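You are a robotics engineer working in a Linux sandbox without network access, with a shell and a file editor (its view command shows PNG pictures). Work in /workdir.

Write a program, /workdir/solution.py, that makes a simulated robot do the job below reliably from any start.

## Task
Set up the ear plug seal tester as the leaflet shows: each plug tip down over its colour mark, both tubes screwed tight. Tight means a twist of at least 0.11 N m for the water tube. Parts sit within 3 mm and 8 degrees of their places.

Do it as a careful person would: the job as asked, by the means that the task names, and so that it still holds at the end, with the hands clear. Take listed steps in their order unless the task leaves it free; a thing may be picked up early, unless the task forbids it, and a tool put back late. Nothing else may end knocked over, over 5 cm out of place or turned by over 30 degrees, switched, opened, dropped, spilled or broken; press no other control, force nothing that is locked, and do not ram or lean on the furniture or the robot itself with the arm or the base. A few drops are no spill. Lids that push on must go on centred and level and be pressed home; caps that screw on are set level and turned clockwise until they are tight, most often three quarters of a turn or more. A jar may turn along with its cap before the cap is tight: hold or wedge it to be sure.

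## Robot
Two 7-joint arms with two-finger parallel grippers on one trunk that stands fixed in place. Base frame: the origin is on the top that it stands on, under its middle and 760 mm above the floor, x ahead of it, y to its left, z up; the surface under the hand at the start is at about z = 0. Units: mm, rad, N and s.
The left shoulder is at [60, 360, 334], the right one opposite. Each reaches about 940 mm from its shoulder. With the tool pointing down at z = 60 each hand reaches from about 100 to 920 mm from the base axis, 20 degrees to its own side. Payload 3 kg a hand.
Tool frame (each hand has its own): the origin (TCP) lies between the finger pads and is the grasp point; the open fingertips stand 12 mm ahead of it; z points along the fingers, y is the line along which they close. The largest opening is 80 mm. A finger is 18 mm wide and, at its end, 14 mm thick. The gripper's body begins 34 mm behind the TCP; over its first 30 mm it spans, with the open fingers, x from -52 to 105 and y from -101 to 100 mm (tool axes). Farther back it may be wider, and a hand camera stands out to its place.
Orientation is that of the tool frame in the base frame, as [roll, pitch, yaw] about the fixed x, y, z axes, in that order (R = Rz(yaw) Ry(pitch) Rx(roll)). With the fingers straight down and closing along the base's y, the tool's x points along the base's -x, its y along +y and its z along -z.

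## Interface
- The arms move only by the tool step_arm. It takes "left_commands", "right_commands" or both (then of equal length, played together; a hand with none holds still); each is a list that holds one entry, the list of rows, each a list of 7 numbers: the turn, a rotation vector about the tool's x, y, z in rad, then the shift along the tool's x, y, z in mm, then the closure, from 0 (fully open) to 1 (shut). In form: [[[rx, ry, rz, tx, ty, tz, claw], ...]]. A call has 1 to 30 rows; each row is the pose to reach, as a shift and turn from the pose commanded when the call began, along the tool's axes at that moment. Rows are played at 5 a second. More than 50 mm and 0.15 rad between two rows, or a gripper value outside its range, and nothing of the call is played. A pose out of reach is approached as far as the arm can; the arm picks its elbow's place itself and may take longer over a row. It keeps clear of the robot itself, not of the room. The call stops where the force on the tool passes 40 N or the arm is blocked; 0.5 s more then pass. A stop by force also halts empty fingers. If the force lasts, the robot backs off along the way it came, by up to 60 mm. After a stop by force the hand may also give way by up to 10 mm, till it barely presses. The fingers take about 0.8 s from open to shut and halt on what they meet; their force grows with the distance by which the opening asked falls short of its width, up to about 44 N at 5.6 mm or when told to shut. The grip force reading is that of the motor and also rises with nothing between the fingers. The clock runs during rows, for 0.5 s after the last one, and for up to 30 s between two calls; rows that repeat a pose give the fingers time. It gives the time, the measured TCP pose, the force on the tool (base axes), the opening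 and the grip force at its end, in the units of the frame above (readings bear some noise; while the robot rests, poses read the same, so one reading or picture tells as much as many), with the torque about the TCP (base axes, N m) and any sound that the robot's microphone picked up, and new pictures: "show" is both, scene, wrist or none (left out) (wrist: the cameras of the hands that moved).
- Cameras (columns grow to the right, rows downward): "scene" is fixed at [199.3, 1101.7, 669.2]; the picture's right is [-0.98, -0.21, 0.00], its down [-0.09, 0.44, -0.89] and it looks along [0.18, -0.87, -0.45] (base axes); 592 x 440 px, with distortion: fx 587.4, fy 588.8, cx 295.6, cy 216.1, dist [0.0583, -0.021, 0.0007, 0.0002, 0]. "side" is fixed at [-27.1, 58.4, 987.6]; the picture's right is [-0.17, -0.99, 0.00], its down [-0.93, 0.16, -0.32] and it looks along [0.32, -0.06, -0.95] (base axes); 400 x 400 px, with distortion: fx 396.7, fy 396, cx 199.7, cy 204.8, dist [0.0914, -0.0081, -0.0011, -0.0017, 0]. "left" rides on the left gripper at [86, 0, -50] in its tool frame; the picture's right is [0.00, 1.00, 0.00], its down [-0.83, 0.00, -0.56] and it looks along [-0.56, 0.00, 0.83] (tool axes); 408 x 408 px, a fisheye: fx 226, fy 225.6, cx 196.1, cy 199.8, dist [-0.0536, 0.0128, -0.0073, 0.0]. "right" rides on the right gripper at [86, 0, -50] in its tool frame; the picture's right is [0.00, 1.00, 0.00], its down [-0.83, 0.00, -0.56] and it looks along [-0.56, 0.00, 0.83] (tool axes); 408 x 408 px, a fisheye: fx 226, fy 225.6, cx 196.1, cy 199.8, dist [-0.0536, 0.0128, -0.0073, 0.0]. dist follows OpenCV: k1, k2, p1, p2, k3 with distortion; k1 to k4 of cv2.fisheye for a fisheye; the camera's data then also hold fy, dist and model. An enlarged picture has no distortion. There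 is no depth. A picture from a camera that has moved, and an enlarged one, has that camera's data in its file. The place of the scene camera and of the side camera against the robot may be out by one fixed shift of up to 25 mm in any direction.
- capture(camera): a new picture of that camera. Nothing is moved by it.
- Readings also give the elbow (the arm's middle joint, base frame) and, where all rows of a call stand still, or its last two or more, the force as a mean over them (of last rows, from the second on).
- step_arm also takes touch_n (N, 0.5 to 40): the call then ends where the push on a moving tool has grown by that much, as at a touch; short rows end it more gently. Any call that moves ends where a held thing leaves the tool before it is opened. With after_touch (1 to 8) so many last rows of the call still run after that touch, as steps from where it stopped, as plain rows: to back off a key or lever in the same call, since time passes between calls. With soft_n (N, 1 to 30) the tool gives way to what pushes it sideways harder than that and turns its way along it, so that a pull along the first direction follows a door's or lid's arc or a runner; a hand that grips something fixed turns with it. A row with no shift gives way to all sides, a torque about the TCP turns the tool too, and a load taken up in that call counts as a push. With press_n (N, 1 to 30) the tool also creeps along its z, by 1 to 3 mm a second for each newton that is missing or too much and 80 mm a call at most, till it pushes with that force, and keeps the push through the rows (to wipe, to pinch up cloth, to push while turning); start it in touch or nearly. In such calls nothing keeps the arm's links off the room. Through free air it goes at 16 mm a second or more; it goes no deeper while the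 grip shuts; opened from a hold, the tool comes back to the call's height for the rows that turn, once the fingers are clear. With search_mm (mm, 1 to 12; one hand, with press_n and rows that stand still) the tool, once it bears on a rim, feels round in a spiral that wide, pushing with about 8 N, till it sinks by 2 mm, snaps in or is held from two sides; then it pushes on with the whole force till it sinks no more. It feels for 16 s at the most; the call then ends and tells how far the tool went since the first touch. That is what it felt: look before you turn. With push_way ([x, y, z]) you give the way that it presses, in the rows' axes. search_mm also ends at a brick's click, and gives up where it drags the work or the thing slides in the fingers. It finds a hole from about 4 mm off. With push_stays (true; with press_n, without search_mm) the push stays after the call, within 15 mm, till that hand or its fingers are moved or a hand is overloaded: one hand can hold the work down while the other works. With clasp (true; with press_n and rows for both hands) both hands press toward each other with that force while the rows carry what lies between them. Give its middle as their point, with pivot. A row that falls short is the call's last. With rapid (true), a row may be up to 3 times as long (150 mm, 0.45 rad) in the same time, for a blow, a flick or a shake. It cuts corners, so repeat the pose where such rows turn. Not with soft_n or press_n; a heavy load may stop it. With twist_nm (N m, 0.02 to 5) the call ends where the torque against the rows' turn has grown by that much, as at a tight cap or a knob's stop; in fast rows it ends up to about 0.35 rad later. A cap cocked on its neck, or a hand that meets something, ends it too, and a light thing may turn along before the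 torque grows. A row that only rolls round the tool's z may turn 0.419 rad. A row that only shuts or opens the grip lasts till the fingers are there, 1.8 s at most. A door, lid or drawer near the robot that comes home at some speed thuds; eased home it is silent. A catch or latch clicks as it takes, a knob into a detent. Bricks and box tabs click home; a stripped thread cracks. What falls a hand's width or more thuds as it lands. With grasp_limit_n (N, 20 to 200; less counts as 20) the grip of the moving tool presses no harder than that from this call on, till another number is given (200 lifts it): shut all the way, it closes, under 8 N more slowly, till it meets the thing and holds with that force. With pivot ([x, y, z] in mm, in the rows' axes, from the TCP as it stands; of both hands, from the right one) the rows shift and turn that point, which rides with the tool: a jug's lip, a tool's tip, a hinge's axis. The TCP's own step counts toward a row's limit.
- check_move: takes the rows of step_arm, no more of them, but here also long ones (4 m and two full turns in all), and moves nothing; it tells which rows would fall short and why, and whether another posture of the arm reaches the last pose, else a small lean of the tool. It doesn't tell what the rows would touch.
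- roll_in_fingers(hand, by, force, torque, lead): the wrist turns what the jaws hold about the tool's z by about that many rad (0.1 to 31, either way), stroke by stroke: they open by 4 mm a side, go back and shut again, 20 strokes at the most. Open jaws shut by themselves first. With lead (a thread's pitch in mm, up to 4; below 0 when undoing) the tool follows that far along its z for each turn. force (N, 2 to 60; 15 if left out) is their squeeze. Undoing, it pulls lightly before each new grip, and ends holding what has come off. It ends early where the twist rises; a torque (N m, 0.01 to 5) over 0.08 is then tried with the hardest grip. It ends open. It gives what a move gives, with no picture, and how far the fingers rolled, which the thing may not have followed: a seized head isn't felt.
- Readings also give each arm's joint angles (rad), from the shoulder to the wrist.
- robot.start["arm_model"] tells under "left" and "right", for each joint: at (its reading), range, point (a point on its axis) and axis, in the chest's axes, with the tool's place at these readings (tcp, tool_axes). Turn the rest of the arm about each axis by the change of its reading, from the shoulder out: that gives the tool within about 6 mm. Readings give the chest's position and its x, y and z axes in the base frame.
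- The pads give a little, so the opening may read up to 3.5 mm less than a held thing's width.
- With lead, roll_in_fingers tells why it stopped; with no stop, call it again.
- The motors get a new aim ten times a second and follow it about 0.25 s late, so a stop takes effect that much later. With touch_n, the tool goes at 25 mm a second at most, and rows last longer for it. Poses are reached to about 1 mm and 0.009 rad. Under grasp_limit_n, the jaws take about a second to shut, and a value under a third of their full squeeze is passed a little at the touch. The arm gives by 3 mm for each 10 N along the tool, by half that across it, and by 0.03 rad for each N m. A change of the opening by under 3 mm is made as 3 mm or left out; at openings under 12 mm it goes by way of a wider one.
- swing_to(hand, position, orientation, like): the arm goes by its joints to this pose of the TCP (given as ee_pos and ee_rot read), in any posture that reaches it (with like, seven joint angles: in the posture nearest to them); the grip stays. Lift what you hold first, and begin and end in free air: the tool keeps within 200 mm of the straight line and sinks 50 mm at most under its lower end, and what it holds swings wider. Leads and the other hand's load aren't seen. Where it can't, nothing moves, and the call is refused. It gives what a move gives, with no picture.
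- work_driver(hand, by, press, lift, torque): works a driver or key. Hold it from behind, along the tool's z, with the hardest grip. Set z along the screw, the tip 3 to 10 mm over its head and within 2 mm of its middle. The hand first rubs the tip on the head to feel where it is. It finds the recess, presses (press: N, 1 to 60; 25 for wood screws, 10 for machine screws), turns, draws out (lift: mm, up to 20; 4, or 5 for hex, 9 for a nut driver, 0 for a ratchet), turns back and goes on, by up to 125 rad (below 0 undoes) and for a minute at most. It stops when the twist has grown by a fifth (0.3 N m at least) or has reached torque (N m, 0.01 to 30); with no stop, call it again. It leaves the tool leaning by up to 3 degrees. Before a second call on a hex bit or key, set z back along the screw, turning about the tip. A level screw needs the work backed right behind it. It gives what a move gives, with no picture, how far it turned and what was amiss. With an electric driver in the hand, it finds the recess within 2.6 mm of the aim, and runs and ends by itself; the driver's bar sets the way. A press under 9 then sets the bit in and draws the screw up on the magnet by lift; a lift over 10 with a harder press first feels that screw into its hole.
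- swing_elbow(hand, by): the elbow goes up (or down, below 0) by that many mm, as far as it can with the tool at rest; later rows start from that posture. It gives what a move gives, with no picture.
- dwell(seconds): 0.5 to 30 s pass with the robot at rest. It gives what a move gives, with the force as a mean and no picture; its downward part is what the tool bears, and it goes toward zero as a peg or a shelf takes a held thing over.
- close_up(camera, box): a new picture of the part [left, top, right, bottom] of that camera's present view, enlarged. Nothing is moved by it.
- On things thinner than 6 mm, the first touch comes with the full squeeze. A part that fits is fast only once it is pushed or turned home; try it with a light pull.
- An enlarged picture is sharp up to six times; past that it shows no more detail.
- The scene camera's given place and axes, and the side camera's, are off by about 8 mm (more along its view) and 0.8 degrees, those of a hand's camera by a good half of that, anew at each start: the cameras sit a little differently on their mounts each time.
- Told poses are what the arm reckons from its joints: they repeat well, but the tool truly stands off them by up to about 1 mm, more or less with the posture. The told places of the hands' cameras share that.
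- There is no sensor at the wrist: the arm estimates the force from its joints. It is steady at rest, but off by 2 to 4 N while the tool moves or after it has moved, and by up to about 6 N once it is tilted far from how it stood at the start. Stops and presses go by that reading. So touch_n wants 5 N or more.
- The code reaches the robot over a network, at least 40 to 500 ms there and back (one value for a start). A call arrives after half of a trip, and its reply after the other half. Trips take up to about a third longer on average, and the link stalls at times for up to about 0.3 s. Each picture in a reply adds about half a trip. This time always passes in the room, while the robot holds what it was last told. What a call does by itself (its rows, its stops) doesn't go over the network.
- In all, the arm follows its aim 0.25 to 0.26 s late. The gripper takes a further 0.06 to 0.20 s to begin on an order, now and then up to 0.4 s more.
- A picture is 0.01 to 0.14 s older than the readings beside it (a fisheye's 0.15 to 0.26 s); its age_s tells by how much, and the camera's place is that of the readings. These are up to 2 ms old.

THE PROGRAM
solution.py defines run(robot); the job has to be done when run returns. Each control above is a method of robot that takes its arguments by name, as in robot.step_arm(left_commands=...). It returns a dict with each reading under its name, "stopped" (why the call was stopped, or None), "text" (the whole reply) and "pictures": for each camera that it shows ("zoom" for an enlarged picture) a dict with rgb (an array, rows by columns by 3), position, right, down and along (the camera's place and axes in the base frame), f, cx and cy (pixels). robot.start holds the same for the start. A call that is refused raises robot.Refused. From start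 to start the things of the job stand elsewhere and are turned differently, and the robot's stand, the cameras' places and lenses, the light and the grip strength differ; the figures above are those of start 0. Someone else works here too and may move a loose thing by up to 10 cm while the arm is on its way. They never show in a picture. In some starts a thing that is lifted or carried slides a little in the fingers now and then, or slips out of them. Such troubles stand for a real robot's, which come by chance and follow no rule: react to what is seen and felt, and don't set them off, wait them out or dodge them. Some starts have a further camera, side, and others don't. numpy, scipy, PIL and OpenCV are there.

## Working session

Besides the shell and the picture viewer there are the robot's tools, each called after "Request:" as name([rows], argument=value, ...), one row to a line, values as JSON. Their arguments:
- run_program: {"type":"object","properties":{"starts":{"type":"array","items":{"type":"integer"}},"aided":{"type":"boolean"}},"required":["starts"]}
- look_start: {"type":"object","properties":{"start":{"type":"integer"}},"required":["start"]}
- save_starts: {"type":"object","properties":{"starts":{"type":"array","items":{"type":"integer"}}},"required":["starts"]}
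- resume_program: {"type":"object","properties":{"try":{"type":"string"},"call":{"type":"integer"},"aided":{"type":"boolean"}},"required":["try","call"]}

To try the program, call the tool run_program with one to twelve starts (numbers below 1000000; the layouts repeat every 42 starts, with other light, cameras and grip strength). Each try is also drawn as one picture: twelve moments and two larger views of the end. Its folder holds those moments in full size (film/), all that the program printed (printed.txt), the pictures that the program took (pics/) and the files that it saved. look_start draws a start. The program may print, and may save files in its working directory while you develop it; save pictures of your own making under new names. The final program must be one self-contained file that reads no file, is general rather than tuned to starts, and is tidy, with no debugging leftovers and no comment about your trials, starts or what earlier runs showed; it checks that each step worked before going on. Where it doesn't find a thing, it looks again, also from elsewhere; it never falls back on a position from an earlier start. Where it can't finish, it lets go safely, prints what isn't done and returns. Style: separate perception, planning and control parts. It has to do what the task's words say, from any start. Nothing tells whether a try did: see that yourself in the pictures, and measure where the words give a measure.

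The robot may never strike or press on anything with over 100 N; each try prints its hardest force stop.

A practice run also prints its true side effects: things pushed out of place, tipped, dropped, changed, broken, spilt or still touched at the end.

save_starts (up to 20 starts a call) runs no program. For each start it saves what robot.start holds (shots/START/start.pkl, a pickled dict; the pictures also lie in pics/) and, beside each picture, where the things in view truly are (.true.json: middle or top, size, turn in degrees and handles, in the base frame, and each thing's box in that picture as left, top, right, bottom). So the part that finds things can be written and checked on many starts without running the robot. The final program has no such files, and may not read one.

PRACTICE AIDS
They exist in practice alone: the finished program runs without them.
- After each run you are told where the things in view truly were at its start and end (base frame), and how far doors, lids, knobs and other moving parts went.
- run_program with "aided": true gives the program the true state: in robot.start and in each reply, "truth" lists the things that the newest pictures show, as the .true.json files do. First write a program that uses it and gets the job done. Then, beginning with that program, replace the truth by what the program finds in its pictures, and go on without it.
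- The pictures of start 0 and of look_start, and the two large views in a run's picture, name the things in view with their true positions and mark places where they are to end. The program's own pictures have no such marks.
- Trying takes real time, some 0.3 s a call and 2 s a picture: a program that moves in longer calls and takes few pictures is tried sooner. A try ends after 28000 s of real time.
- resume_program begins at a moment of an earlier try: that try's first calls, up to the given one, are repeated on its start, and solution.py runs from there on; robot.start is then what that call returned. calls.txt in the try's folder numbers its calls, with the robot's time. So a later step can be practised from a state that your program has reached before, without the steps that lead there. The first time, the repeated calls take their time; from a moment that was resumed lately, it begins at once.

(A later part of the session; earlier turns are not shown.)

Request:
run_program(starts=[159997,515864,649761,343540,528215,752539,144548,794079,347368,22248,302473,565940], aided=true)

```text
start 159997: the program ran to its end; ended at 730 s after 491 calls; force stops 0; side effects: none; picture: runs/024_start159997/film.png
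truly, at the start (base frame, mm): tester deck middle [381.0, 230.0, 27.0], turned -90.0 degrees; drip cup middle [258.0, 191.0, 29.0], turned -96.0 degrees; model ear canal middle [416.0, -26.0, 24.0], turned 52.0 degrees; test ear plug middle [440.0, -237.0, 24.0], turned -112.0 degrees; drip cup middle [293.0, 367.0, 24.0], turned -38.0 degrees; model ear canal middle [443.0, -323.0, 24.0], turned 90.0 degrees; test ear plug middle [250.0, -303.0, 24.0], turned -134.0 degrees; water tube middle [373.0, -224.0, 46.0], turned 73.0 degrees; water tube middle [334.0, -325.0, 46.0], turned 142.0 degrees; tester leaflet middle [560.0, 135.0, 133.0], turned -90.0 degrees; usb plug middle [540.0, -426.0, 47.0], turned -154.0 degrees; laptop power plug middle [463.0, -468.0, 78.0], turned -154.0 degrees; right key middle [552.0, -481.0, 58.0], slid to -0.0 (shut 0.0, open 1.0); ear plug case lid middle [653.0, -137.0, 28.0], turned to 26.0 degrees (shut 0.0, open 170.0); computer mouse middle [474.0, -401.0, 17.0], turned -141.0 degrees; right mouse button middle [448.0, -404.0, 25.0], slid to -0.0 (shut 0.0, open 1.0)
truly, at the end (base frame, mm): tester deck middle [297.0, 0.0, 77.0], turned -91.0 degrees; drip cup middle [297.0, 35.0, 38.0], turned -29.0 degrees; model ear canal middle [297.0, 34.0, 82.0], turned 130.0 degrees; test ear plug middle [297.0, 34.0, 95.0], turned 34.0 degrees; drip cup middle [297.0, -34.0, 38.0], turned -160.0 degrees; model ear canal middle [297.0, -34.0, 82.0], turned 123.0 degrees; test ear plug middle [296.0, -34.0, 95.0], turned -133.0 degrees; water tube middle [296.0, -34.0, 114.0], turned 87.0 degrees; water tube middle [297.0, 34.0, 114.0], turned -173.0 degrees; camera swivel arm middle [306.0, -585.0, 383.0], turned to -0.0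 degrees (shut -90.0, open 90.0); camera head middle [303.0, -595.0, 386.0], turned to -0.0 degrees (shut -45.0, open 45.0); pocket camera middle [300.0, -601.0, 334.0], turned -112.0 degrees; mobile phone middle [253.0, -654.0, 324.0], turned -112.0 degrees; table tripod middle [301.0, -577.0, 182.0], turned -90.0 degrees
truly, parts that move: right key slides from 0 (shut) to 1 (open) mm: -0 at the start, -0 to -0 on the way, -0 at the end; ear plug case lid turns from 0 (shut) to 170 (open) degrees: 26 at the start, 26 to 26 on the way, 26 at the end; right mouse button slides from 0 (shut) to 1 (open) mm: -0 at the start, -0 to -0 on the way, -0 at the end; mouse wheel turns from 0 (shut) to 360 (open) degrees: -0 at the start, -0 to -0 on the way, -0 at the end; slash key slides from 0 (shut) to 1 (open) mm: -0 at the start, -0 to -0 on the way, -0 at the end; enter key slides from 0 (shut) to 1 (open) mm: -0 at the start, -0 to -0 on the way, -0 at the end; left mouse button slides from 0 (shut) to 1 (open) mm: -0 at the start, -0 to -0 on the way, -0 at the end; laptop power button slides from 0 (shut) to 1 (open) mm: -0 at the start, -0 to -0 on the way, -0 at the end
Setback: the drip cup is no longer where it was.
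The water tube bears a twist of 0.59 N m.
The water tube bears a twist of 0.51 N m.
The tester is set up.
t 730 wall 1269 pics 157

start 515864: the program ran to its end; ended at 826 s after 541 calls; force stops 0; side effects: none; picture: runs/024_start515864/film.png
truly, at the start (base frame, mm): tester deck middle [372.0, 278.0, 23.0], turned -89.0 degrees; drip cup middle [179.0, 354.0, 29.0], turned -126.0 degrees; model ear canal middle [329.0, -98.0, 24.0], turned 162.0 degrees; test ear plug middle [407.0, -279.0, 15.0], turned 170.0 degrees; drip cup middle [160.0, 242.0, 29.0], turned -82.0 degrees; model ear canal middle [298.0, -285.0, 24.0], turned -41.0 degrees; test ear plug middle [237.0, -253.0, 24.0], turned 38.0 degrees; water tube middle [328.0, 23.0, 46.0], turned -32.0 degrees; water tube middle [84.0, -172.0, 18.0], turned -96.0 degrees; tester leaflet middle [510.0, 185.0, 133.0], turned -90.0 degrees; sheet of notes middle [680.0, -348.0, 0.0], its own corners [[507.0, -315.0, 0.0], [691.0, -524.0, 0.0], [853.0, -381.0, 0.0], [668.0, -172.0, 1.0]], 100% lying open; ballpoint pen middle [640.0, -331.0, 5.0], turned 3.0 degrees; folded shot list middle [757.0, -414.0, 1.0], its own corners [[846.0, -407.0, 1.0], [846.0, -407.0, 1.0], [731.0, -500.0, 1.0], [731.0, -500.0, 1.0]], 53% lying open; pen button middle [579.0, -335.0, 5.0], slid to -0.0 (shut 0.0, open 5.0); down key middle [510.0, -448.0, 58.0], slid to -0.0 (shut 0.0, open 1.0); up key middle [518.0, -465.0, 58.0], slid to -0.0 (shut 0.0, open 1.0)
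truly, at the end (base frame, mm): tester deck middle [246.0, 50.0, 77.0], turned -92.0 degrees; drip cup middle [246.0, 15.0, 38.0], turned 143.0 degrees; model ear canal middle [247.0, 84.0, 82.0], turned -63.0 degrees; test ear plug middle [248.0, 84.0, 95.0], turned -170.0 degrees; drip cup middle [247.0, 84.0, 38.0], turned 68.0 degrees; model ear canal middle [246.0, 16.0, 82.0], turned -11.0 degrees; test ear plug middle [246.0, 16.0, 95.0], turned 24.0 degrees; water tube middle [247.0, 84.0, 114.0], turned 12.0 degrees; water tube middle [245.0, 16.0, 114.0], turned -66.0 degrees; camera swivel arm middle [256.0, -535.0, 383.0], turned to -0.0 degrees (shut -90.0, open 90.0); camera head middle [253.0, -545.0, 386.0], turned to -0.0 degrees (shut -45.0, open 45.0); pocket camera middle [250.0, -551.0, 334.0], turned -112.0 degrees; small camera plug middle [277.0, -562.0, 299.0], turned -112.0 degrees; mobile phone middle [203.0, -604.0, 324.0], turned -112.0 degrees; table tripod middle [251.0, -527.0, 182.0], turned -90.0 degrees
truly, parts that move: pen button slides from 0 (shut) to 5 (open) mm: -0 at the start, -0 to -0 on the way, -0 at the end; down key slides from 0 (shut) to 1 (open) mm: -0 at the start, -0 to -0 on the way, -0 at the end; up key slides from 0 (shut) to 1 (open) mm: -0 at the start, -0 to -0 on the way, -0 at the end; right key slides from 0 (shut) to 1 (open) mm: -0 at the start, -0 to -0 on the way, -0 at the end; laptop lid turns from 0 (shut) to 135 (open) degrees: 113.5 at the start, 113.5 to 113.5 on the way, 113.5 at the end; ear plug case lid turns from 0 (shut) to 170 (open) degrees: 26 at the start, 26 to 26 on the way, 26 at the end; right mouse button slides from 0 (shut) to 1 (open) mm: -0 at the start, -0 to -0 on the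 way, -0 at the end; left mouse button slides from 0 (shut) to 1 (open) mm: -0 at the start, -0 to -0 on the way, -0 at the end
The water tube bears a twist of 0.39 N m.
The water tube bears a twist of 0.22 N m.
The tester is set up.
t 826 wall 1359 pics 121

start 649761: the program ran to its end; ended at 1578 s after 1277 calls; force stops 0; side effects: none; picture: runs/024_start649761/film.png
truly, at the start (base frame, mm): tester deck middle [381.0, 230.0, 27.0], turned -90.0 degrees; drip cup middle [223.0, 279.0, 29.0], turned 28.0 degrees; model ear canal middle [371.0, -137.0, 24.0], turned -88.0 degrees; test ear plug middle [256.0, -317.0, 24.0], turned -173.0 degrees; drip cup middle [251.0, 198.0, 29.0], turned -73.0 degrees; model ear canal middle [211.0, -97.0, 24.0], turned 106.0 degrees; test ear plug middle [351.0, -269.0, 24.0], turned 93.0 degrees; water tube middle [397.0, 39.0, 46.0], turned 71.0 degrees; water tube middle [300.0, -308.0, 46.0], turned -172.0 degrees; tester leaflet middle [560.0, 135.0, 133.0], turned -90.0 degrees; camera cable middle [414.0, -531.0, 132.0]; laptop power plug middle [463.0, -468.0, 78.0], turned -154.0 degrees; slash key middle [502.0, -505.0, 78.0], slid to -0.0 (shut 0.0, open 1.0); laptop power button middle [470.0, -524.0, 91.0], slid to -0.0 (shut 0.0, open 1.0); usb plug middle [540.0, -426.0, 47.0], turned -154.0 degrees; enter key middle [521.0, -502.0, 71.0], slid to -0.0 (shut 0.0, open 1.0)
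truly, at the end (base frame, mm): tester deck middle [297.0, 0.0, 77.0], turned -90.0 degrees; drip cup middle [297.0, -34.0, 38.0], turned -93.0 degrees; model ear canal middle [298.0, 34.0, 82.0], turned 1.0 degrees; test ear plug middle [298.0, 35.0, 95.0], turned -80.0 degrees; drip cup middle [297.0, 35.0, 38.0], turned 92.0 degrees; model ear canal middle [297.0, -34.0, 82.0], turned 120.0 degrees; test ear plug middle [297.0, -34.0, 95.0], turned 50.0 degrees; water tube middle [297.0, -34.0, 114.0], turned 101.0 degrees; water tube middle [297.0, 34.0, 114.0], turned -112.0 degrees; camera swivel arm middle [306.0, -585.0, 383.0], turned to -0.0 degrees (shut -90.0, open 90.0); camera head middle [303.0, -595.0, 386.0], turned to -0.0 degrees (shut -45.0, open 45.0); pocket camera middle [300.0, -601.0, 334.0], turned -112.0 degrees; mobile phone middle [253.0, -654.0, 324.0], turned -112.0 degrees; table tripod middle [301.0, -577.0, 182.0], turned -90.0 degrees
truly, parts that move: slash key slides from 0 (shut) to 1 (open) mm: -0 at the start, -0 to -0 on the way, -0 at the end; laptop power button slides from 0 (shut) to 1 (open) mm: -0 at the start, -0 to -0 on the way, -0 at the end; enter key slides from 0 (shut) to 1 (open) mm: -0 at the start, -0 to -0 on the way, -0 at the end; laptop lid turns from 0 (shut) to 135 (open) degrees: 113.5 at the start, 113.5 to 113.5 on the way, 113.5 at the end; delete key slides from 0 (shut) to 1 (open) mm: -0 at the start, -0 to -0 on the way, -0 at the end; ear plug case lid turns from 0 (shut) to 170 (open) degrees: 26 at the start, 26 to 26 on the way, 26 at the end; right mouse button slides from 0 (shut) to 1 (open) mm: -0 at the start, -0 to -0 on the way, -0 at the end; mouse wheel turns from 0 (shut) to 360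 (open) degrees: -0 at the start, -0 to -0 on the way, -0 at the end
Setback: the yellow plug is no longer where it was.
Setback: the yellow plug is no longer where it was.
Setback: the yellow plug is no longer where it was.
Setback: the yellow plug is no longer where it was.
Setback: the yellow plug is no longer where it was.
Setback: no yellow plug was found within reach.
The water tube bears a twist of 0.44 N m.
The water tube bears a twist of 0.37 N m.
The tester is set up.
t 1578 wall 2555 pics 684

start 343540: the program ran to its end; ended at 1084 s after 644 calls; force stops 0; side effects: none; picture: runs/024_start343540/film.png
truly, at the start (base frame, mm): tester deck middle [221.0, 226.0, 19.0], turned -70.0 degrees; drip cup middle [213.0, 10.0, 29.0], turned 74.0 degrees; model ear canal middle [394.0, -5.0, 24.0], turned 26.0 degrees; test ear plug middle [196.0, -141.0, 15.0], turned 92.0 degrees; drip cup middle [253.0, 369.0, 24.0], turned -149.0 degrees; model ear canal middle [380.0, -236.0, 24.0], turned 25.0 degrees; test ear plug middle [359.0, -329.0, 24.0], turned -117.0 degrees; water tube middle [432.0, -128.0, 46.0], turned -113.0 degrees; water tube middle [264.0, -308.0, 46.0], turned -131.0 degrees; tester leaflet middle [560.0, 135.0, 133.0], turned -90.0 degrees; usb plug middle [540.0, -426.0, 47.0], turned -154.0 degrees; ear plug case lid middle [653.0, -137.0, 28.0], turned to 26.0 degrees (shut 0.0, open 170.0); laptop power plug middle [463.0, -468.0, 78.0], turned -154.0 degrees; right mouse button middle [448.0, -404.0, 25.0], slid to -0.0 (shut 0.0, open 1.0); computer mouse middle [474.0, -401.0, 17.0], turned -141.0 degrees; ear plug case middle [655.0, -136.0, 8.0], turned -73.0 degrees
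truly, at the end (base frame, mm): tester deck middle [296.0, -1.0, 77.0], turned -94.0 degrees; drip cup middle [298.0, 33.0, 38.0], turned 26.0 degrees; model ear canal middle [299.0, 33.0, 82.0], turned 82.0 degrees; test ear plug middle [299.0, 33.0, 95.0], turned 101.0 degrees; drip cup middle [294.0, -34.0, 38.0], turned -79.0 degrees; model ear canal middle [294.0, -34.0, 82.0], turned 50.0 degrees; test ear plug middle [294.0, -35.0, 95.0], turned -105.0 degrees; water tube middle [294.0, -34.0, 114.0], turned -140.0 degrees; water tube middle [299.0, 33.0, 114.0], turned -136.0 degrees; camera swivel arm middle [306.0, -585.0, 383.0], turned to -0.0 degrees (shut -90.0, open 90.0); camera head middle [303.0, -596.0, 386.0], turned to -0.0 degrees (shut -45.0, open 45.0); pocket camera middle [300.0, -601.0, 334.0], turned -112.0 degrees; mobile phone middle [253.0, -655.0, 324.0], turned -112.0 degrees; table tripod middle [301.0, -578.0, 182.0], turned -90.0 degrees
truly, parts that move: ear plug case lid turns from 0 (shut) to 170 (open) degrees: 26 at the start, 26 to 26 on the way, 26 at the end; right mouse button slides from 0 (shut) to 1 (open) mm: -0 at the start, -0 to -0 on the way, -0 at the end; right key slides from 0 (shut) to 1 (open) mm: -0 at the start, -0 to -0 on the way, -0 at the end; camera swivel arm turns from -90 (shut) to 90 (open) degrees: -0 at the start, -0 to -0 on the way, -0 at the end; camera head turns from -45 (shut) to 45 (open) degrees: -0 at the start, -0 to -0 on the way, -0 at the end; mouse wheel turns from 0 (shut) to 360 (open) degrees: -0 at the start, -0 to -0 on the way, -0 at the end; left mouse button slides from 0 (shut) to 1 (open) mm: -0 at the start, -0 to -0 on the way, -0 at the end
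Setback: the drip cup slipped out of the fingers.
Setback: the drip cup is no longer where it was.
The water tube bears a twist of 0.54 N m.
Setback: the water tube slipped out of the fingers.
The water tube bears a twist of 0.70 N m.
The tester is set up.
t 1084 wall 1706 pics 242

start 528215: the program ran to its end; ended at 683 s after 408 calls; force stops 0; side effects: none; picture: runs/024_start528215/film.png
truly, at the start (base frame, mm): tester deck middle [368.0, 287.0, 27.0], turned -119.0 degrees; drip cup middle [249.0, 321.0, 29.0], turned 114.0 degrees; model ear canal middle [314.0, -199.0, 24.0], turned -131.0 degrees; test ear plug middle [394.0, -225.0, 24.0], turned -34.0 degrees; drip cup middle [237.0, 181.0, 29.0], turned 134.0 degrees; model ear canal middle [214.0, -298.0, 24.0], turned 11.0 degrees; test ear plug middle [363.0, -347.0, 24.0], turned -5.0 degrees; water tube middle [443.0, -191.0, 46.0], turned -76.0 degrees; water tube middle [288.0, -338.0, 46.0], turned 122.0 degrees; laptop power plug middle [463.0, -468.0, 78.0], turned -154.0 degrees; usb plug middle [540.0, -426.0, 47.0], turned -154.0 degrees; slash key middle [502.0, -505.0, 78.0], slid to -0.0 (shut 0.0, open 1.0); right key middle [552.0, -481.0, 58.0], slid to -0.0 (shut 0.0, open 1.0); enter key middle [521.0, -502.0, 71.0], slid to -0.0 (shut 0.0, open 1.0); tester leaflet middle [557.0, 122.0, 133.0], turned -90.0 degrees; esc key middle [540.0, -499.0, 64.0], slid to -0.0 (shut 0.0, open 1.0)
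truly, at the end (base frame, mm): tester deck middle [296.0, 1.0, 77.0], turned -94.0 degrees; drip cup middle [294.0, -33.0, 38.0], turned -69.0 degrees; model ear canal middle [298.0, 35.0, 82.0], turned -28.0 degrees; test ear plug middle [298.0, 35.0, 95.0], turned -13.0 degrees; drip cup middle [297.0, 35.0, 38.0], turned -5.0 degrees; model ear canal middle [294.0, -33.0, 82.0], turned -53.0 degrees; test ear plug middle [294.0, -33.0, 95.0], turned 36.0 degrees; water tube middle [298.0, 35.0, 114.0], turned -80.0 degrees; water tube middle [293.0, -33.0, 114.0], turned 148.0 degrees; camera swivel arm middle [306.0, -585.0, 383.0], turned to -0.0 degrees (shut -90.0, open 90.0); camera head middle [303.0, -595.0, 386.0], turned to -0.0 degrees (shut -45.0, open 45.0); pocket camera middle [300.0, -601.0, 334.0], turned -112.0 degrees; camera record button middle [317.0, -600.0, 316.0], slid to -0.0 (shut 0.0, open 1.0); camera power button middle [312.0, -613.0, 316.0], slid to -0.0 (shut 0.0, open 1.0); small camera plug middle [327.0, -612.0, 299.0], turned -112.0 degrees; mobile phone middle [253.0, -654.0, 324.0], turned -112.0 degrees
truly, parts that move: slash key slides from 0 (shut) to 1 (open) mm: -0 at the start, -0 to -0 on the way, -0 at the end; right key slides from 0 (shut) to 1 (open) mm: -0 at the start, -0 to -0 on the way, -0 at the end; enter key slides from 0 (shut) to 1 (open) mm: -0 at the start, -0 to -0 on the way, -0 at the end; esc key slides from 0 (shut) to 1 (open) mm: -0 at the start, -0 to -0 on the way, -0 at the end; right mouse button slides from 0 (shut) to 1 (open) mm: -0 at the start, -0 to -0 on the way, -0 at the end; camera swivel arm turns from -90 (shut) to 90 (open) degrees: -0 at the start, -0 to -0 on the way, -0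 at the end; camera head turns from -45 (shut) to 45 (open) degrees: -0 at the start, -0 to -0 on the way, -0 at the end; camera record button slides from 0 (shut) to 1 (open) mm: -0 at the start, -0 to -0 on the way, -0 at the end
The water tube bears a twist of 0.60 N m.
The water tube bears a twist of 0.66 N m.
The tester is set up.
t 683 wall 1126 pics 108

start 752539: the program ran to its end; ended at 1024 s after 592 calls; force stops 0; side effects: none; picture: runs/024_start752539/film.png
truly, at the start (base frame, mm): tester deck middle [344.0, 244.0, 19.0], turned 157.0 degrees; drip cup middle [241.0, 347.0, 29.0], turned 141.0 degrees; model ear canal middle [411.0, -106.0, 24.0], turned -64.0 degrees; test ear plug middle [375.0, -316.0, 24.0], turned 145.0 degrees; drip cup middle [193.0, 191.0, 25.0], turned 123.0 degrees; model ear canal middle [290.0, -227.0, 24.0], turned -94.0 degrees; test ear plug middle [189.0, -118.0, 6.0], turned 60.0 degrees; water tube middle [351.0, -138.0, 46.0], turned 169.0 degrees; water tube middle [318.0, -424.0, 18.0], turned -1.0 degrees; tester leaflet middle [560.0, 135.0, 133.0], turned -90.0 degrees; ear plug case lid middle [653.0, -137.0, 28.0], turned to 26.0 degrees (shut 0.0, open 170.0); usb plug middle [540.0, -426.0, 47.0], turned -154.0 degrees; laptop power plug middle [463.0, -468.0, 78.0], turned -154.0 degrees; ear plug case middle [655.0, -136.0, 8.0], turned -73.0 degrees; right key middle [552.0, -481.0, 58.0], slid to -0.0 (shut 0.0, open 1.0); computer mouse middle [474.0, -401.0, 17.0], turned -141.0 degrees
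truly, at the end (base frame, mm): tester deck middle [298.0, 0.0, 77.0], turned 88.0 degrees; drip cup middle [298.0, 34.0, 38.0], turned -160.0 degrees; model ear canal middle [299.0, 34.0, 82.0], turned 70.0 degrees; test ear plug middle [299.0, 34.0, 95.0], turned 123.0 degrees; drip cup middle [297.0, -34.0, 38.0], turned 108.0 degrees; model ear canal middle [297.0, -34.0, 82.0], turned -49.0 degrees; test ear plug middle [297.0, -34.0, 95.0], turned -7.0 degrees; water tube middle [299.0, 34.0, 114.0], turned 167.0 degrees; water tube middle [297.0, -34.0, 114.0], turned 13.0 degrees; camera swivel arm middle [306.0, -585.0, 383.0], turned to -0.0 degrees (shut -90.0, open 90.0); camera head middle [303.0, -596.0, 386.0], turned to -0.0 degrees (shut -45.0, open 45.0); pocket camera middle [300.0, -601.0, 334.0], turned -112.0 degrees; mobile phone middle [253.0, -655.0, 324.0], turned -112.0 degrees; table tripod middle [301.0, -578.0, 182.0], turned -90.0 degrees
truly, parts that move: ear plug case lid turns from 0 (shut) to 170 (open) degrees: 26 at the start, 26 to 26 on the way, 26 at the end; right key slides from 0 (shut) to 1 (open) mm: -0 at the start, -0 to -0 on the way, -0 at the end; slash key slides from 0 (shut) to 1 (open) mm: -0 at the start, -0 to -0 on the way, -0 at the end; enter key slides from 0 (shut) to 1 (open) mm: -0 at the start, -0 to -0 on the way, -0 at the end; right mouse button slides from 0 (shut) to 1 (open) mm: -0 at the start, -0 to -0 on the way, -0 at the end; mouse wheel turns from 0 (shut) to 360 (open) degrees: -0 at the start, -0 to -0 on the way, -0 at the end; left mouse button slides from 0 (shut) to 1 (open) mm: -0 at the start, -0 to -0 on the way, -0 at the end; laptop power button slides from 0 (shut) to 1 (open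) mm: -0 at the start, -0 to -0 on the way, -0 at the end
Setback: the arm fell short.
The water tube bears a twist of 0.37 N m.
The water tube bears a twist of 0.59 N m.
The tester is set up.
t 1024 wall 1604 pics 178

start 144548: the program ran to its end; ended at 1167 s after 680 calls; force stops 0; side effects: none; picture: runs/024_start144548/film.png
truly, at the start (base frame, mm): tester deck middle [331.0, 280.0, 27.0], turned -90.0 degrees; drip cup middle [262.0, 385.0, 29.0], turned 130.0 degrees; model ear canal middle [353.0, -67.0, 24.0], turned 102.0 degrees; test ear plug middle [410.0, -232.0, 6.0], turned 79.0 degrees; drip cup middle [156.0, 208.0, 29.0], turned 112.0 degrees; model ear canal middle [292.0, -223.0, 24.0], turned -61.0 degrees; test ear plug middle [170.0, 131.0, 24.0], turned 133.0 degrees; water tube middle [443.0, -113.0, 37.0], turned -82.0 degrees; water tube middle [277.0, -379.0, 18.0], turned 13.0 degrees; tester leaflet middle [510.0, 185.0, 133.0], turned -90.0 degrees; ear plug case lid middle [603.0, -87.0, 28.0], turned to 26.0 degrees (shut 0.0, open 170.0); three-flange ear plug middle [659.0, -131.0, 6.0], turned 68.0 degrees; ear plug case middle [606.0, -86.0, 8.0], turned -73.0 degrees; three-flange ear plug middle [637.0, -21.0, 6.0], turned -67.0 degrees; ballpoint pen middle [640.0, -331.0, 5.0], turned 3.0 degrees; sheet of notes middle [680.0, -348.0, 0.0], its own corners [[507.0, -315.0, 0.0], [691.0, -524.0, 0.0], [853.0, -381.0, 0.0], [668.0, -172.0, 1.0]], 100% lying open
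truly, at the end (base frame, mm): tester deck middle [247.0, 50.0, 77.0], turned -90.0 degrees; drip cup middle [247.0, 16.0, 38.0], turned 89.0 degrees; model ear canal middle [247.0, 85.0, 82.0], turned 56.0 degrees; test ear plug middle [247.0, 85.0, 95.0], turned -119.0 degrees; drip cup middle [248.0, 85.0, 38.0], turned -166.0 degrees; model ear canal middle [247.0, 16.0, 82.0], turned -15.0 degrees; test ear plug middle [247.0, 16.0, 95.0], turned 42.0 degrees; water tube middle [247.0, 84.0, 114.0], turned -98.0 degrees; water tube middle [247.0, 16.0, 114.0], turned -150.0 degrees; camera swivel arm middle [256.0, -535.0, 383.0], turned to -0.0 degrees (shut -90.0, open 90.0); camera head middle [253.0, -545.0, 386.0], turned to -0.0 degrees (shut -45.0, open 45.0); pocket camera middle [250.0, -551.0, 334.0], turned -112.0 degrees; small camera plug middle [277.0, -562.0, 299.0], turned -112.0 degrees; mobile phone middle [203.0, -604.0, 324.0], turned -112.0 degrees; table tripod middle [251.0, -527.0, 182.0], turned -90.0 degrees
truly, parts that move: ear plug case lid turns from 0 (shut) to 170 (open) degrees: 26 at the start, 26 to 26 on the way, 26 at the end; right mouse button slides from 0 (shut) to 1 (open) mm: -0 at the start, -0 to -0 on the way, -0 at the end; mouse wheel turns from 0 (shut) to 360 (open) degrees: -0 at the start, -0 to -0 on the way, -0 at the end; left mouse button slides from 0 (shut) to 1 (open) mm: -0 at the start, -0 to -0 on the way, -0 at the end; right key slides from 0 (shut) to 1 (open) mm: -0 at the start, -0 to -0 on the way, -0 at the end; laptop power button slides from 0 (shut) to 1 (open) mm: -0 at the start, -0 to -0 on the way, -0 at the end; camera swivel arm turns from -90 (shut) to 90 (open) degrees: -0 at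 the start, -0 to -0 on the way, -0 at the end; camera head turns from -45 (shut) to 45 (open) degrees: -0 at the start, -0 to -0 on the way, -0 at the end
Setback: the drip cup is no longer where it was.
The water tube bears a twist of 0.52 N m.
Setback: the arm found no clear way.
The water tube bears a twist of 0.37 N m.
The tester is set up.
t 1167 wall 1793 pics 188

start 794079: the program ran to its end; ended at 1133 s after 570 calls; force stops 0; side effects: none; picture: runs/024_start794079/film.png
truly, at the start (base frame, mm): tester deck middle [339.0, 235.0, 24.0], turned 69.0 degrees; drip cup middle [216.0, 335.0, 29.0], turned 173.0 degrees; model ear canal middle [408.0, -142.0, 24.0], turned 128.0 degrees; test ear plug middle [455.0, -308.0, 15.0], turned 117.0 degrees; drip cup middle [332.0, 370.0, 24.0], turned 30.0 degrees; model ear canal middle [433.0, -241.0, 24.0], turned -109.0 degrees; test ear plug middle [312.0, -287.0, 24.0], turned -159.0 degrees; water tube middle [500.0, -197.0, 37.0], turned -67.0 degrees; water tube middle [362.0, -228.0, 46.0], turned -146.0 degrees; tester leaflet middle [560.0, 124.0, 133.0], turned -90.0 degrees; ear plug case lid middle [653.0, -137.0, 28.0], turned to 26.0 degrees (shut 0.0, open 170.0); ear plug case middle [656.0, -136.0, 8.0], turned -73.0 degrees; usb plug middle [540.0, -426.0, 47.0], turned -154.0 degrees; right mouse button middle [448.0, -404.0, 25.0], slid to -0.0 (shut 0.0, open 1.0); laptop power plug middle [463.0, -468.0, 78.0], turned -154.0 degrees; three-flange ear plug middle [709.0, -181.0, 6.0], turned 68.0 degrees
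truly, at the end (base frame, mm): tester deck middle [297.0, 0.0, 77.0], turned 89.0 degrees; drip cup middle [297.0, 35.0, 38.0], turned -130.0 degrees; model ear canal middle [297.0, 34.0, 82.0], turned 159.0 degrees; test ear plug middle [297.0, 34.0, 95.0], turned -119.0 degrees; drip cup middle [297.0, -34.0, 38.0], turned -119.0 degrees; model ear canal middle [297.0, -33.0, 82.0], turned -95.0 degrees; test ear plug middle [297.0, -33.0, 95.0], turned -114.0 degrees; water tube middle [297.0, -34.0, 114.0], turned -38.0 degrees; water tube middle [297.0, 34.0, 114.0], turned 168.0 degrees; camera swivel arm middle [306.0, -585.0, 383.0], turned to -0.0 degrees (shut -90.0, open 90.0); camera head middle [303.0, -595.0, 386.0], turned to -0.0 degrees (shut -45.0, open 45.0); pocket camera middle [300.0, -601.0, 334.0], turned -112.0 degrees; mobile phone middle [253.0, -654.0, 324.0], turned -112.0 degrees; table tripod middle [301.0, -577.0, 182.0], turned -90.0 degrees
truly, parts that move: ear plug case lid turns from 0 (shut) to 170 (open) degrees: 26 at the start, 26 to 26 on the way, 26 at the end; right mouse button slides from 0 (shut) to 1 (open) mm: -0 at the start, -0 to -0 on the way, -0 at the end; left mouse button slides from 0 (shut) to 1 (open) mm: -0 at the start, -0 to -0 on the way, -0 at the end; mouse wheel turns from 0 (shut) to 360 (open) degrees: -0 at the start, -0 to -0 on the way, -0 at the end; slash key slides from 0 (shut) to 1 (open) mm: -0 at the start, -0 to -0 on the way, -0 at the end; right key slides from 0 (shut) to 1 (open) mm: -0 at the start, -0 to -0 on the way, -0 at the end; laptop power button slides from 0 (shut) to 1 (open) mm: -0 at the start, -0 to -0 on the way, -0 at the end; camera swivel arm turns from -90 (shut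) to 90 (open) degrees: -0 at the start, -0 to -0 on the way, -0 at the end
Setback: the drip cup slipped out of the fingers.
The water tube bears a twist of 0.23 N m.
The water tube bears a twist of 0.31 N m.
The tester is set up.
t 1133 wall 1611 pics 156

start 347368: the program ran to its end; ended at 1118 s after 686 calls; force stops 0; side effects: none; picture: runs/024_start347368/film.png
truly, at the start (base frame, mm): tester deck middle [381.0, 253.0, 27.0], turned 119.0 degrees; drip cup middle [217.0, 263.0, 29.0], turned 9.0 degrees; model ear canal middle [412.0, 81.0, 24.0], turned -99.0 degrees; test ear plug middle [332.0, -363.0, 15.0], turned -141.0 degrees; drip cup middle [282.0, 390.0, 18.0], turned 177.0 degrees; model ear canal middle [413.0, -289.0, 24.0], turned -27.0 degrees; test ear plug middle [339.0, -322.0, 24.0], turned -60.0 degrees; water tube middle [490.0, -221.0, 37.0], turned 64.0 degrees; water tube middle [289.0, -314.0, 46.0], turned 166.0 degrees; tester leaflet middle [560.0, 135.0, 133.0], turned -90.0 degrees; usb plug middle [540.0, -426.0, 47.0], turned -154.0 degrees; laptop power plug middle [463.0, -468.0, 78.0], turned -154.0 degrees; right key middle [552.0, -481.0, 58.0], slid to -0.0 (shut 0.0, open 1.0); enter key middle [521.0, -502.0, 71.0], slid to -0.0 (shut 0.0, open 1.0); slash key middle [502.0, -505.0, 78.0], slid to -0.0 (shut 0.0, open 1.0); esc key middle [540.0, -499.0, 64.0], slid to -0.0 (shut 0.0, open 1.0)
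truly, at the end (base frame, mm): tester deck middle [297.0, 0.0, 77.0], turned 89.0 degrees; drip cup middle [297.0, 34.0, 38.0], turned -67.0 degrees; model ear canal middle [297.0, -34.0, 82.0], turned -25.0 degrees; test ear plug middle [298.0, 34.0, 95.0], turned -131.0 degrees; drip cup middle [297.0, -35.0, 38.0], turned 172.0 degrees; model ear canal middle [298.0, 34.0, 82.0], turned 2.0 degrees; test ear plug middle [297.0, -34.0, 95.0], turned -120.0 degrees; water tube middle [297.0, 34.0, 114.0], turned 63.0 degrees; water tube middle [297.0, -34.0, 114.0], turned -165.0 degrees; camera swivel arm middle [306.0, -585.0, 383.0], turned to -0.0 degrees (shut -90.0, open 90.0); camera head middle [303.0, -595.0, 386.0], turned to -0.0 degrees (shut -45.0, open 45.0); pocket camera middle [300.0, -601.0, 334.0], turned -112.0 degrees; mobile phone middle [253.0, -654.0, 324.0], turned -112.0 degrees; table tripod middle [301.0, -577.0, 182.0], turned -90.0 degrees
truly, parts that move: right key slides from 0 (shut) to 1 (open) mm: -0 at the start, -0 to -0 on the way, -0 at the end; enter key slides from 0 (shut) to 1 (open) mm: -0 at the start, -0 to -0 on the way, -0 at the end; slash key slides from 0 (shut) to 1 (open) mm: -0 at the start, -0 to -0 on the way, -0 at the end; esc key slides from 0 (shut) to 1 (open) mm: -0 at the start, -0 to -0 on the way, -0 at the end; camera swivel arm turns from -90 (shut) to 90 (open) degrees: -0 at the start, -0 to -0 on the way, -0 at the end; camera head turns from -45 (shut) to 45 (open) degrees: -0 at the start, -0 to -0 on the way, -0 at the end; right mouse button slides from 0 (shut) to 1 (open) mm: -0 at the start, -0 to -0 on the way, -0 at the end; mouse wheel turns from 0 (shut) to 360 (open) degrees: -0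 at the start, -0 to -0 on the way, -0 at the end
Setback: the black plug is no longer where it was.
Setback: the black plug is no longer where it was.
The water tube bears a twist of 0.48 N m.
The water tube bears a twist of 0.59 N m.
The tester is set up.
t 1117 wall 1737 pics 273

start 22248: the program ran to its end; ended at 814 s after 542 calls; force stops 0; side effects: none; picture: runs/024_start22248/film.png
truly, at the start (base frame, mm): tester deck middle [378.0, 266.0, 26.0], turned -90.0 degrees; drip cup middle [235.0, 293.0, 29.0], turned -45.0 degrees; model ear canal middle [413.0, -123.0, 24.0], turned -40.0 degrees; test ear plug middle [310.0, -324.0, 24.0], turned -127.0 degrees; drip cup middle [211.0, 18.0, 29.0], turned -153.0 degrees; model ear canal middle [225.0, -163.0, 24.0], turned 112.0 degrees; test ear plug middle [286.0, -134.0, 24.0], turned -142.0 degrees; water tube middle [379.0, -48.0, 46.0], turned 129.0 degrees; water tube middle [515.0, -186.0, 19.0], turned -82.0 degrees; ear plug case lid middle [653.0, -137.0, 28.0], turned to 26.0 degrees (shut 0.0, open 170.0); tester leaflet middle [560.0, 135.0, 133.0], turned -90.0 degrees; usb plug middle [540.0, -426.0, 47.0], turned -154.0 degrees; three-flange ear plug middle [709.0, -181.0, 6.0], turned 68.0 degrees; ballpoint pen middle [690.0, -381.0, 5.0], turned 3.0 degrees; ear plug case middle [655.0, -136.0, 8.0], turned -73.0 degrees; right key middle [552.0, -481.0, 58.0], slid to -0.0 (shut 0.0, open 1.0)
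truly, at the end (base frame, mm): tester deck middle [297.0, 0.0, 77.0], turned -91.0 degrees; drip cup middle [297.0, -34.0, 38.0], turned 134.0 degrees; model ear canal middle [297.0, 33.0, 82.0], turned 97.0 degrees; test ear plug middle [297.0, 33.0, 95.0], turned -99.0 degrees; drip cup middle [297.0, 33.0, 38.0], turned 176.0 degrees; model ear canal middle [297.0, -35.0, 82.0], turned 69.0 degrees; test ear plug middle [297.0, -35.0, 95.0], turned 162.0 degrees; water tube middle [298.0, 34.0, 114.0], turned 97.0 degrees; water tube middle [297.0, -34.0, 114.0], turned 29.0 degrees; camera swivel arm middle [306.0, -585.0, 383.0], turned to -0.0 degrees (shut -90.0, open 90.0); camera head middle [303.0, -596.0, 386.0], turned to -0.0 degrees (shut -45.0, open 45.0); pocket camera middle [300.0, -601.0, 334.0], turned -112.0 degrees; mobile phone middle [253.0, -655.0, 324.0], turned -112.0 degrees; table tripod middle [301.0, -578.0, 182.0], turned -90.0 degrees
truly, parts that move: ear plug case lid turns from 0 (shut) to 170 (open) degrees: 26 at the start, 26 to 26 on the way, 26 at the end; right key slides from 0 (shut) to 1 (open) mm: -0 at the start, -0 to -0 on the way, -0 at the end; camera swivel arm turns from -90 (shut) to 90 (open) degrees: -0 at the start, -0 to -0 on the way, -0 at the end; camera head turns from -45 (shut) to 45 (open) degrees: -0 at the start, -0 to -0 on the way, -0 at the end; right mouse button slides from 0 (shut) to 1 (open) mm: -0 at the start, -0 to -0 on the way, -0 at the end; mouse wheel turns from 0 (shut) to 360 (open) degrees: -0 at the start, -0 to -0 on the way, -0 at the end; left mouse button slides from 0 (shut) to 1 (open) mm: -0 at the start, -0 to -0 on the way, -0 at the end; laptop power button slides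 from 0 (shut) to 1 (open) mm: -0 at the start, -0 to -0 on the way, -0 at the end
Setback: the arm fell short.
Setback: the water tube is no longer where it was.
The water tube bears a twist of 0.64 N m.
The water tube bears a twist of 0.41 N m.
The tester is set up.
t 814 wall 1337 pics 170

start 302473: the program ran to its end; ended at 767 s after 509 calls; force stops 0; side effects: none; picture: runs/024_start302473/film.png
truly, at the start (base frame, mm): tester deck middle [381.0, 230.0, 27.0], turned -90.0 degrees; drip cup middle [304.0, 270.0, 29.0], turned 33.0 degrees; model ear canal middle [368.0, 89.0, 24.0], turned -15.0 degrees; test ear plug middle [222.0, -177.0, 24.0], turned -79.0 degrees; drip cup middle [210.0, 118.0, 29.0], turned -165.0 degrees; model ear canal middle [183.0, -7.0, 11.0], turned -96.0 degrees; test ear plug middle [219.0, -240.0, 24.0], turned -72.0 degrees; water tube middle [405.0, 11.0, 46.0], turned 171.0 degrees; water tube middle [425.0, -237.0, 46.0], turned 38.0 degrees; tester leaflet middle [560.0, 135.0, 133.0], turned -90.0 degrees; ear plug case lid middle [653.0, -137.0, 28.0], turned to 26.0 degrees (shut 0.0, open 170.0); ear plug case middle [655.0, -136.0, 8.0], turned -73.0 degrees; usb plug middle [540.0, -426.0, 47.0], turned -154.0 degrees; three-flange ear plug middle [709.0, -181.0, 6.0], turned 68.0 degrees; laptop power plug middle [463.0, -468.0, 78.0], turned -154.0 degrees; right key middle [552.0, -481.0, 58.0], slid to -0.0 (shut 0.0, open 1.0)
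truly, at the end (base frame, mm): tester deck middle [297.0, 0.0, 77.0], turned -90.0 degrees; drip cup middle [298.0, -34.0, 38.0], turned 122.0 degrees; model ear canal middle [297.0, 34.0, 82.0], turned 1.0 degrees; test ear plug middle [297.0, 34.0, 95.0], turned -138.0 degrees; drip cup middle [297.0, 34.0, 38.0], turned 45.0 degrees; model ear canal middle [297.0, -34.0, 82.0], turned -144.0 degrees; test ear plug middle [297.0, -34.0, 95.0], turned -118.0 degrees; water tube middle [297.0, 34.0, 114.0], turned 126.0 degrees; water tube middle [297.0, -34.0, 114.0], turned 69.0 degrees; camera swivel arm middle [306.0, -585.0, 383.0], turned to -0.0 degrees (shut -90.0, open 90.0); camera head middle [303.0, -596.0, 386.0], turned to -0.0 degrees (shut -45.0, open 45.0); pocket camera middle [300.0, -601.0, 334.0], turned -112.0 degrees; mobile phone middle [253.0, -655.0, 324.0], turned -112.0 degrees; table tripod middle [301.0, -578.0, 182.0], turned -90.0 degrees
truly, parts that move: ear plug case lid turns from 0 (shut) to 170 (open) degrees: 26 at the start, 26 to 26 on the way, 26 at the end; right key slides from 0 (shut) to 1 (open) mm: -0 at the start, -0 to -0 on the way, -0 at the end; right mouse button slides from 0 (shut) to 1 (open) mm: -0 at the start, -0 to -0 on the way, -0 at the end; mouse wheel turns from 0 (shut) to 360 (open) degrees: -0 at the start, -0 to -0 on the way, -0 at the end; left mouse button slides from 0 (shut) to 1 (open) mm: -0 at the start, -0 to -0 on the way, -0 at the end; camera swivel arm turns from -90 (shut) to 90 (open) degrees: -0 at the start, -0 to -0 on the way, -0 at the end; camera head turns from -45 (shut) to 45 (open) degrees: -0 at the start, -0 to -0 on the way, -0 at the end
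Setback: the deck slipped out of the fingers.
The water tube bears a twist of 0.27 N m.
The water tube bears a twist of 0.40 N m.
The tester is set up.
t 767 wall 1239 pics 157

start 565940: the program ran to its end; ended at 836 s after 483 calls; force stops 0; side effects: none; picture: runs/024_start565940/film.png
truly, at the start (base frame, mm): tester deck middle [355.0, 230.0, 24.0], turned -126.0 degrees; drip cup middle [213.0, 289.0, 29.0], turned -66.0 degrees; model ear canal middle [375.0, 19.0, 24.0], turned -16.0 degrees; test ear plug middle [440.0, -260.0, 24.0], turned 125.0 degrees; drip cup middle [230.0, 154.0, 29.0], turned 168.0 degrees; model ear canal middle [321.0, -346.0, 24.0], turned -96.0 degrees; test ear plug middle [199.0, 58.0, 15.0], turned -66.0 degrees; water tube middle [371.0, -221.0, 46.0], turned 125.0 degrees; water tube middle [249.0, -318.0, 46.0], turned -73.0 degrees; tester leaflet middle [560.0, 135.0, 133.0], turned -90.0 degrees; ear plug case lid middle [653.0, -137.0, 28.0], turned to 26.0 degrees (shut 0.0, open 170.0); ear plug case middle [656.0, -136.0, 8.0], turned -73.0 degrees; three-flange ear plug middle [709.0, -181.0, 6.0], turned 68.0 degrees; three-flange ear plug middle [687.0, -71.0, 6.0], turned -67.0 degrees; usb plug middle [540.0, -426.0, 47.0], turned -154.0 degrees; ballpoint pen middle [690.0, -381.0, 5.0], turned 3.0 degrees
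truly, at the end (base frame, mm): tester deck middle [299.0, 1.0, 77.0], turned -95.0 degrees; drip cup middle [297.0, -33.0, 38.0], turned -115.0 degrees; model ear canal middle [296.0, -33.0, 82.0], turned -4.0 degrees; test ear plug middle [302.0, 35.0, 95.0], turned 123.0 degrees; drip cup middle [301.0, 35.0, 38.0], turned -68.0 degrees; model ear canal middle [302.0, 35.0, 82.0], turned -84.0 degrees; test ear plug middle [296.0, -33.0, 95.0], turned -67.0 degrees; water tube middle [302.0, 35.0, 114.0], turned 104.0 degrees; water tube middle [296.0, -33.0, 114.0], turned -49.0 degrees; camera swivel arm middle [306.0, -585.0, 383.0], turned to -0.0 degrees (shut -90.0, open 90.0); camera head middle [303.0, -595.0, 386.0], turned to -0.0 degrees (shut -45.0, open 45.0); pocket camera middle [300.0, -601.0, 334.0], turned -112.0 degrees; mobile phone middle [253.0, -654.0, 324.0], turned -112.0 degrees; table tripod middle [301.0, -577.0, 182.0], turned -90.0 degrees
truly, parts that move: ear plug case lid turns from 0 (shut) to 170 (open) degrees: 26 at the start, 26 to 26 on the way, 26 at the end; camera swivel arm turns from -90 (shut) to 90 (open) degrees: -0 at the start, -0 to -0 on the way, -0 at the end; camera head turns from -45 (shut) to 45 (open) degrees: -0 at the start, -0 to -0 on the way, -0 at the end; right mouse button slides from 0 (shut) to 1 (open) mm: -0 at the start, -0 to -0 on the way, -0 at the end; mouse wheel turns from 0 (shut) to 360 (open) degrees: -0 at the start, -0 to -0 on the way, -0 at the end; left mouse button slides from 0 (shut) to 1 (open) mm: -0 at the start, -0 to -0 on the way, -0 at the end; laptop power button slides from 0 (shut) to 1 (open) mm: -0 at the start, -0 to -0 on the way, -0 at the end; right key slides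 from 0 (shut) to 1 (open) mm: -0 at the start, -0 to -0 on the way, -0 at the end
Setback: the drip cup is no longer where it was.
The water tube bears a twist of 0.61 N m.
The water tube bears a twist of 0.81 N m.
The tester is set up.
t 836 wall 1288 pics 145
```

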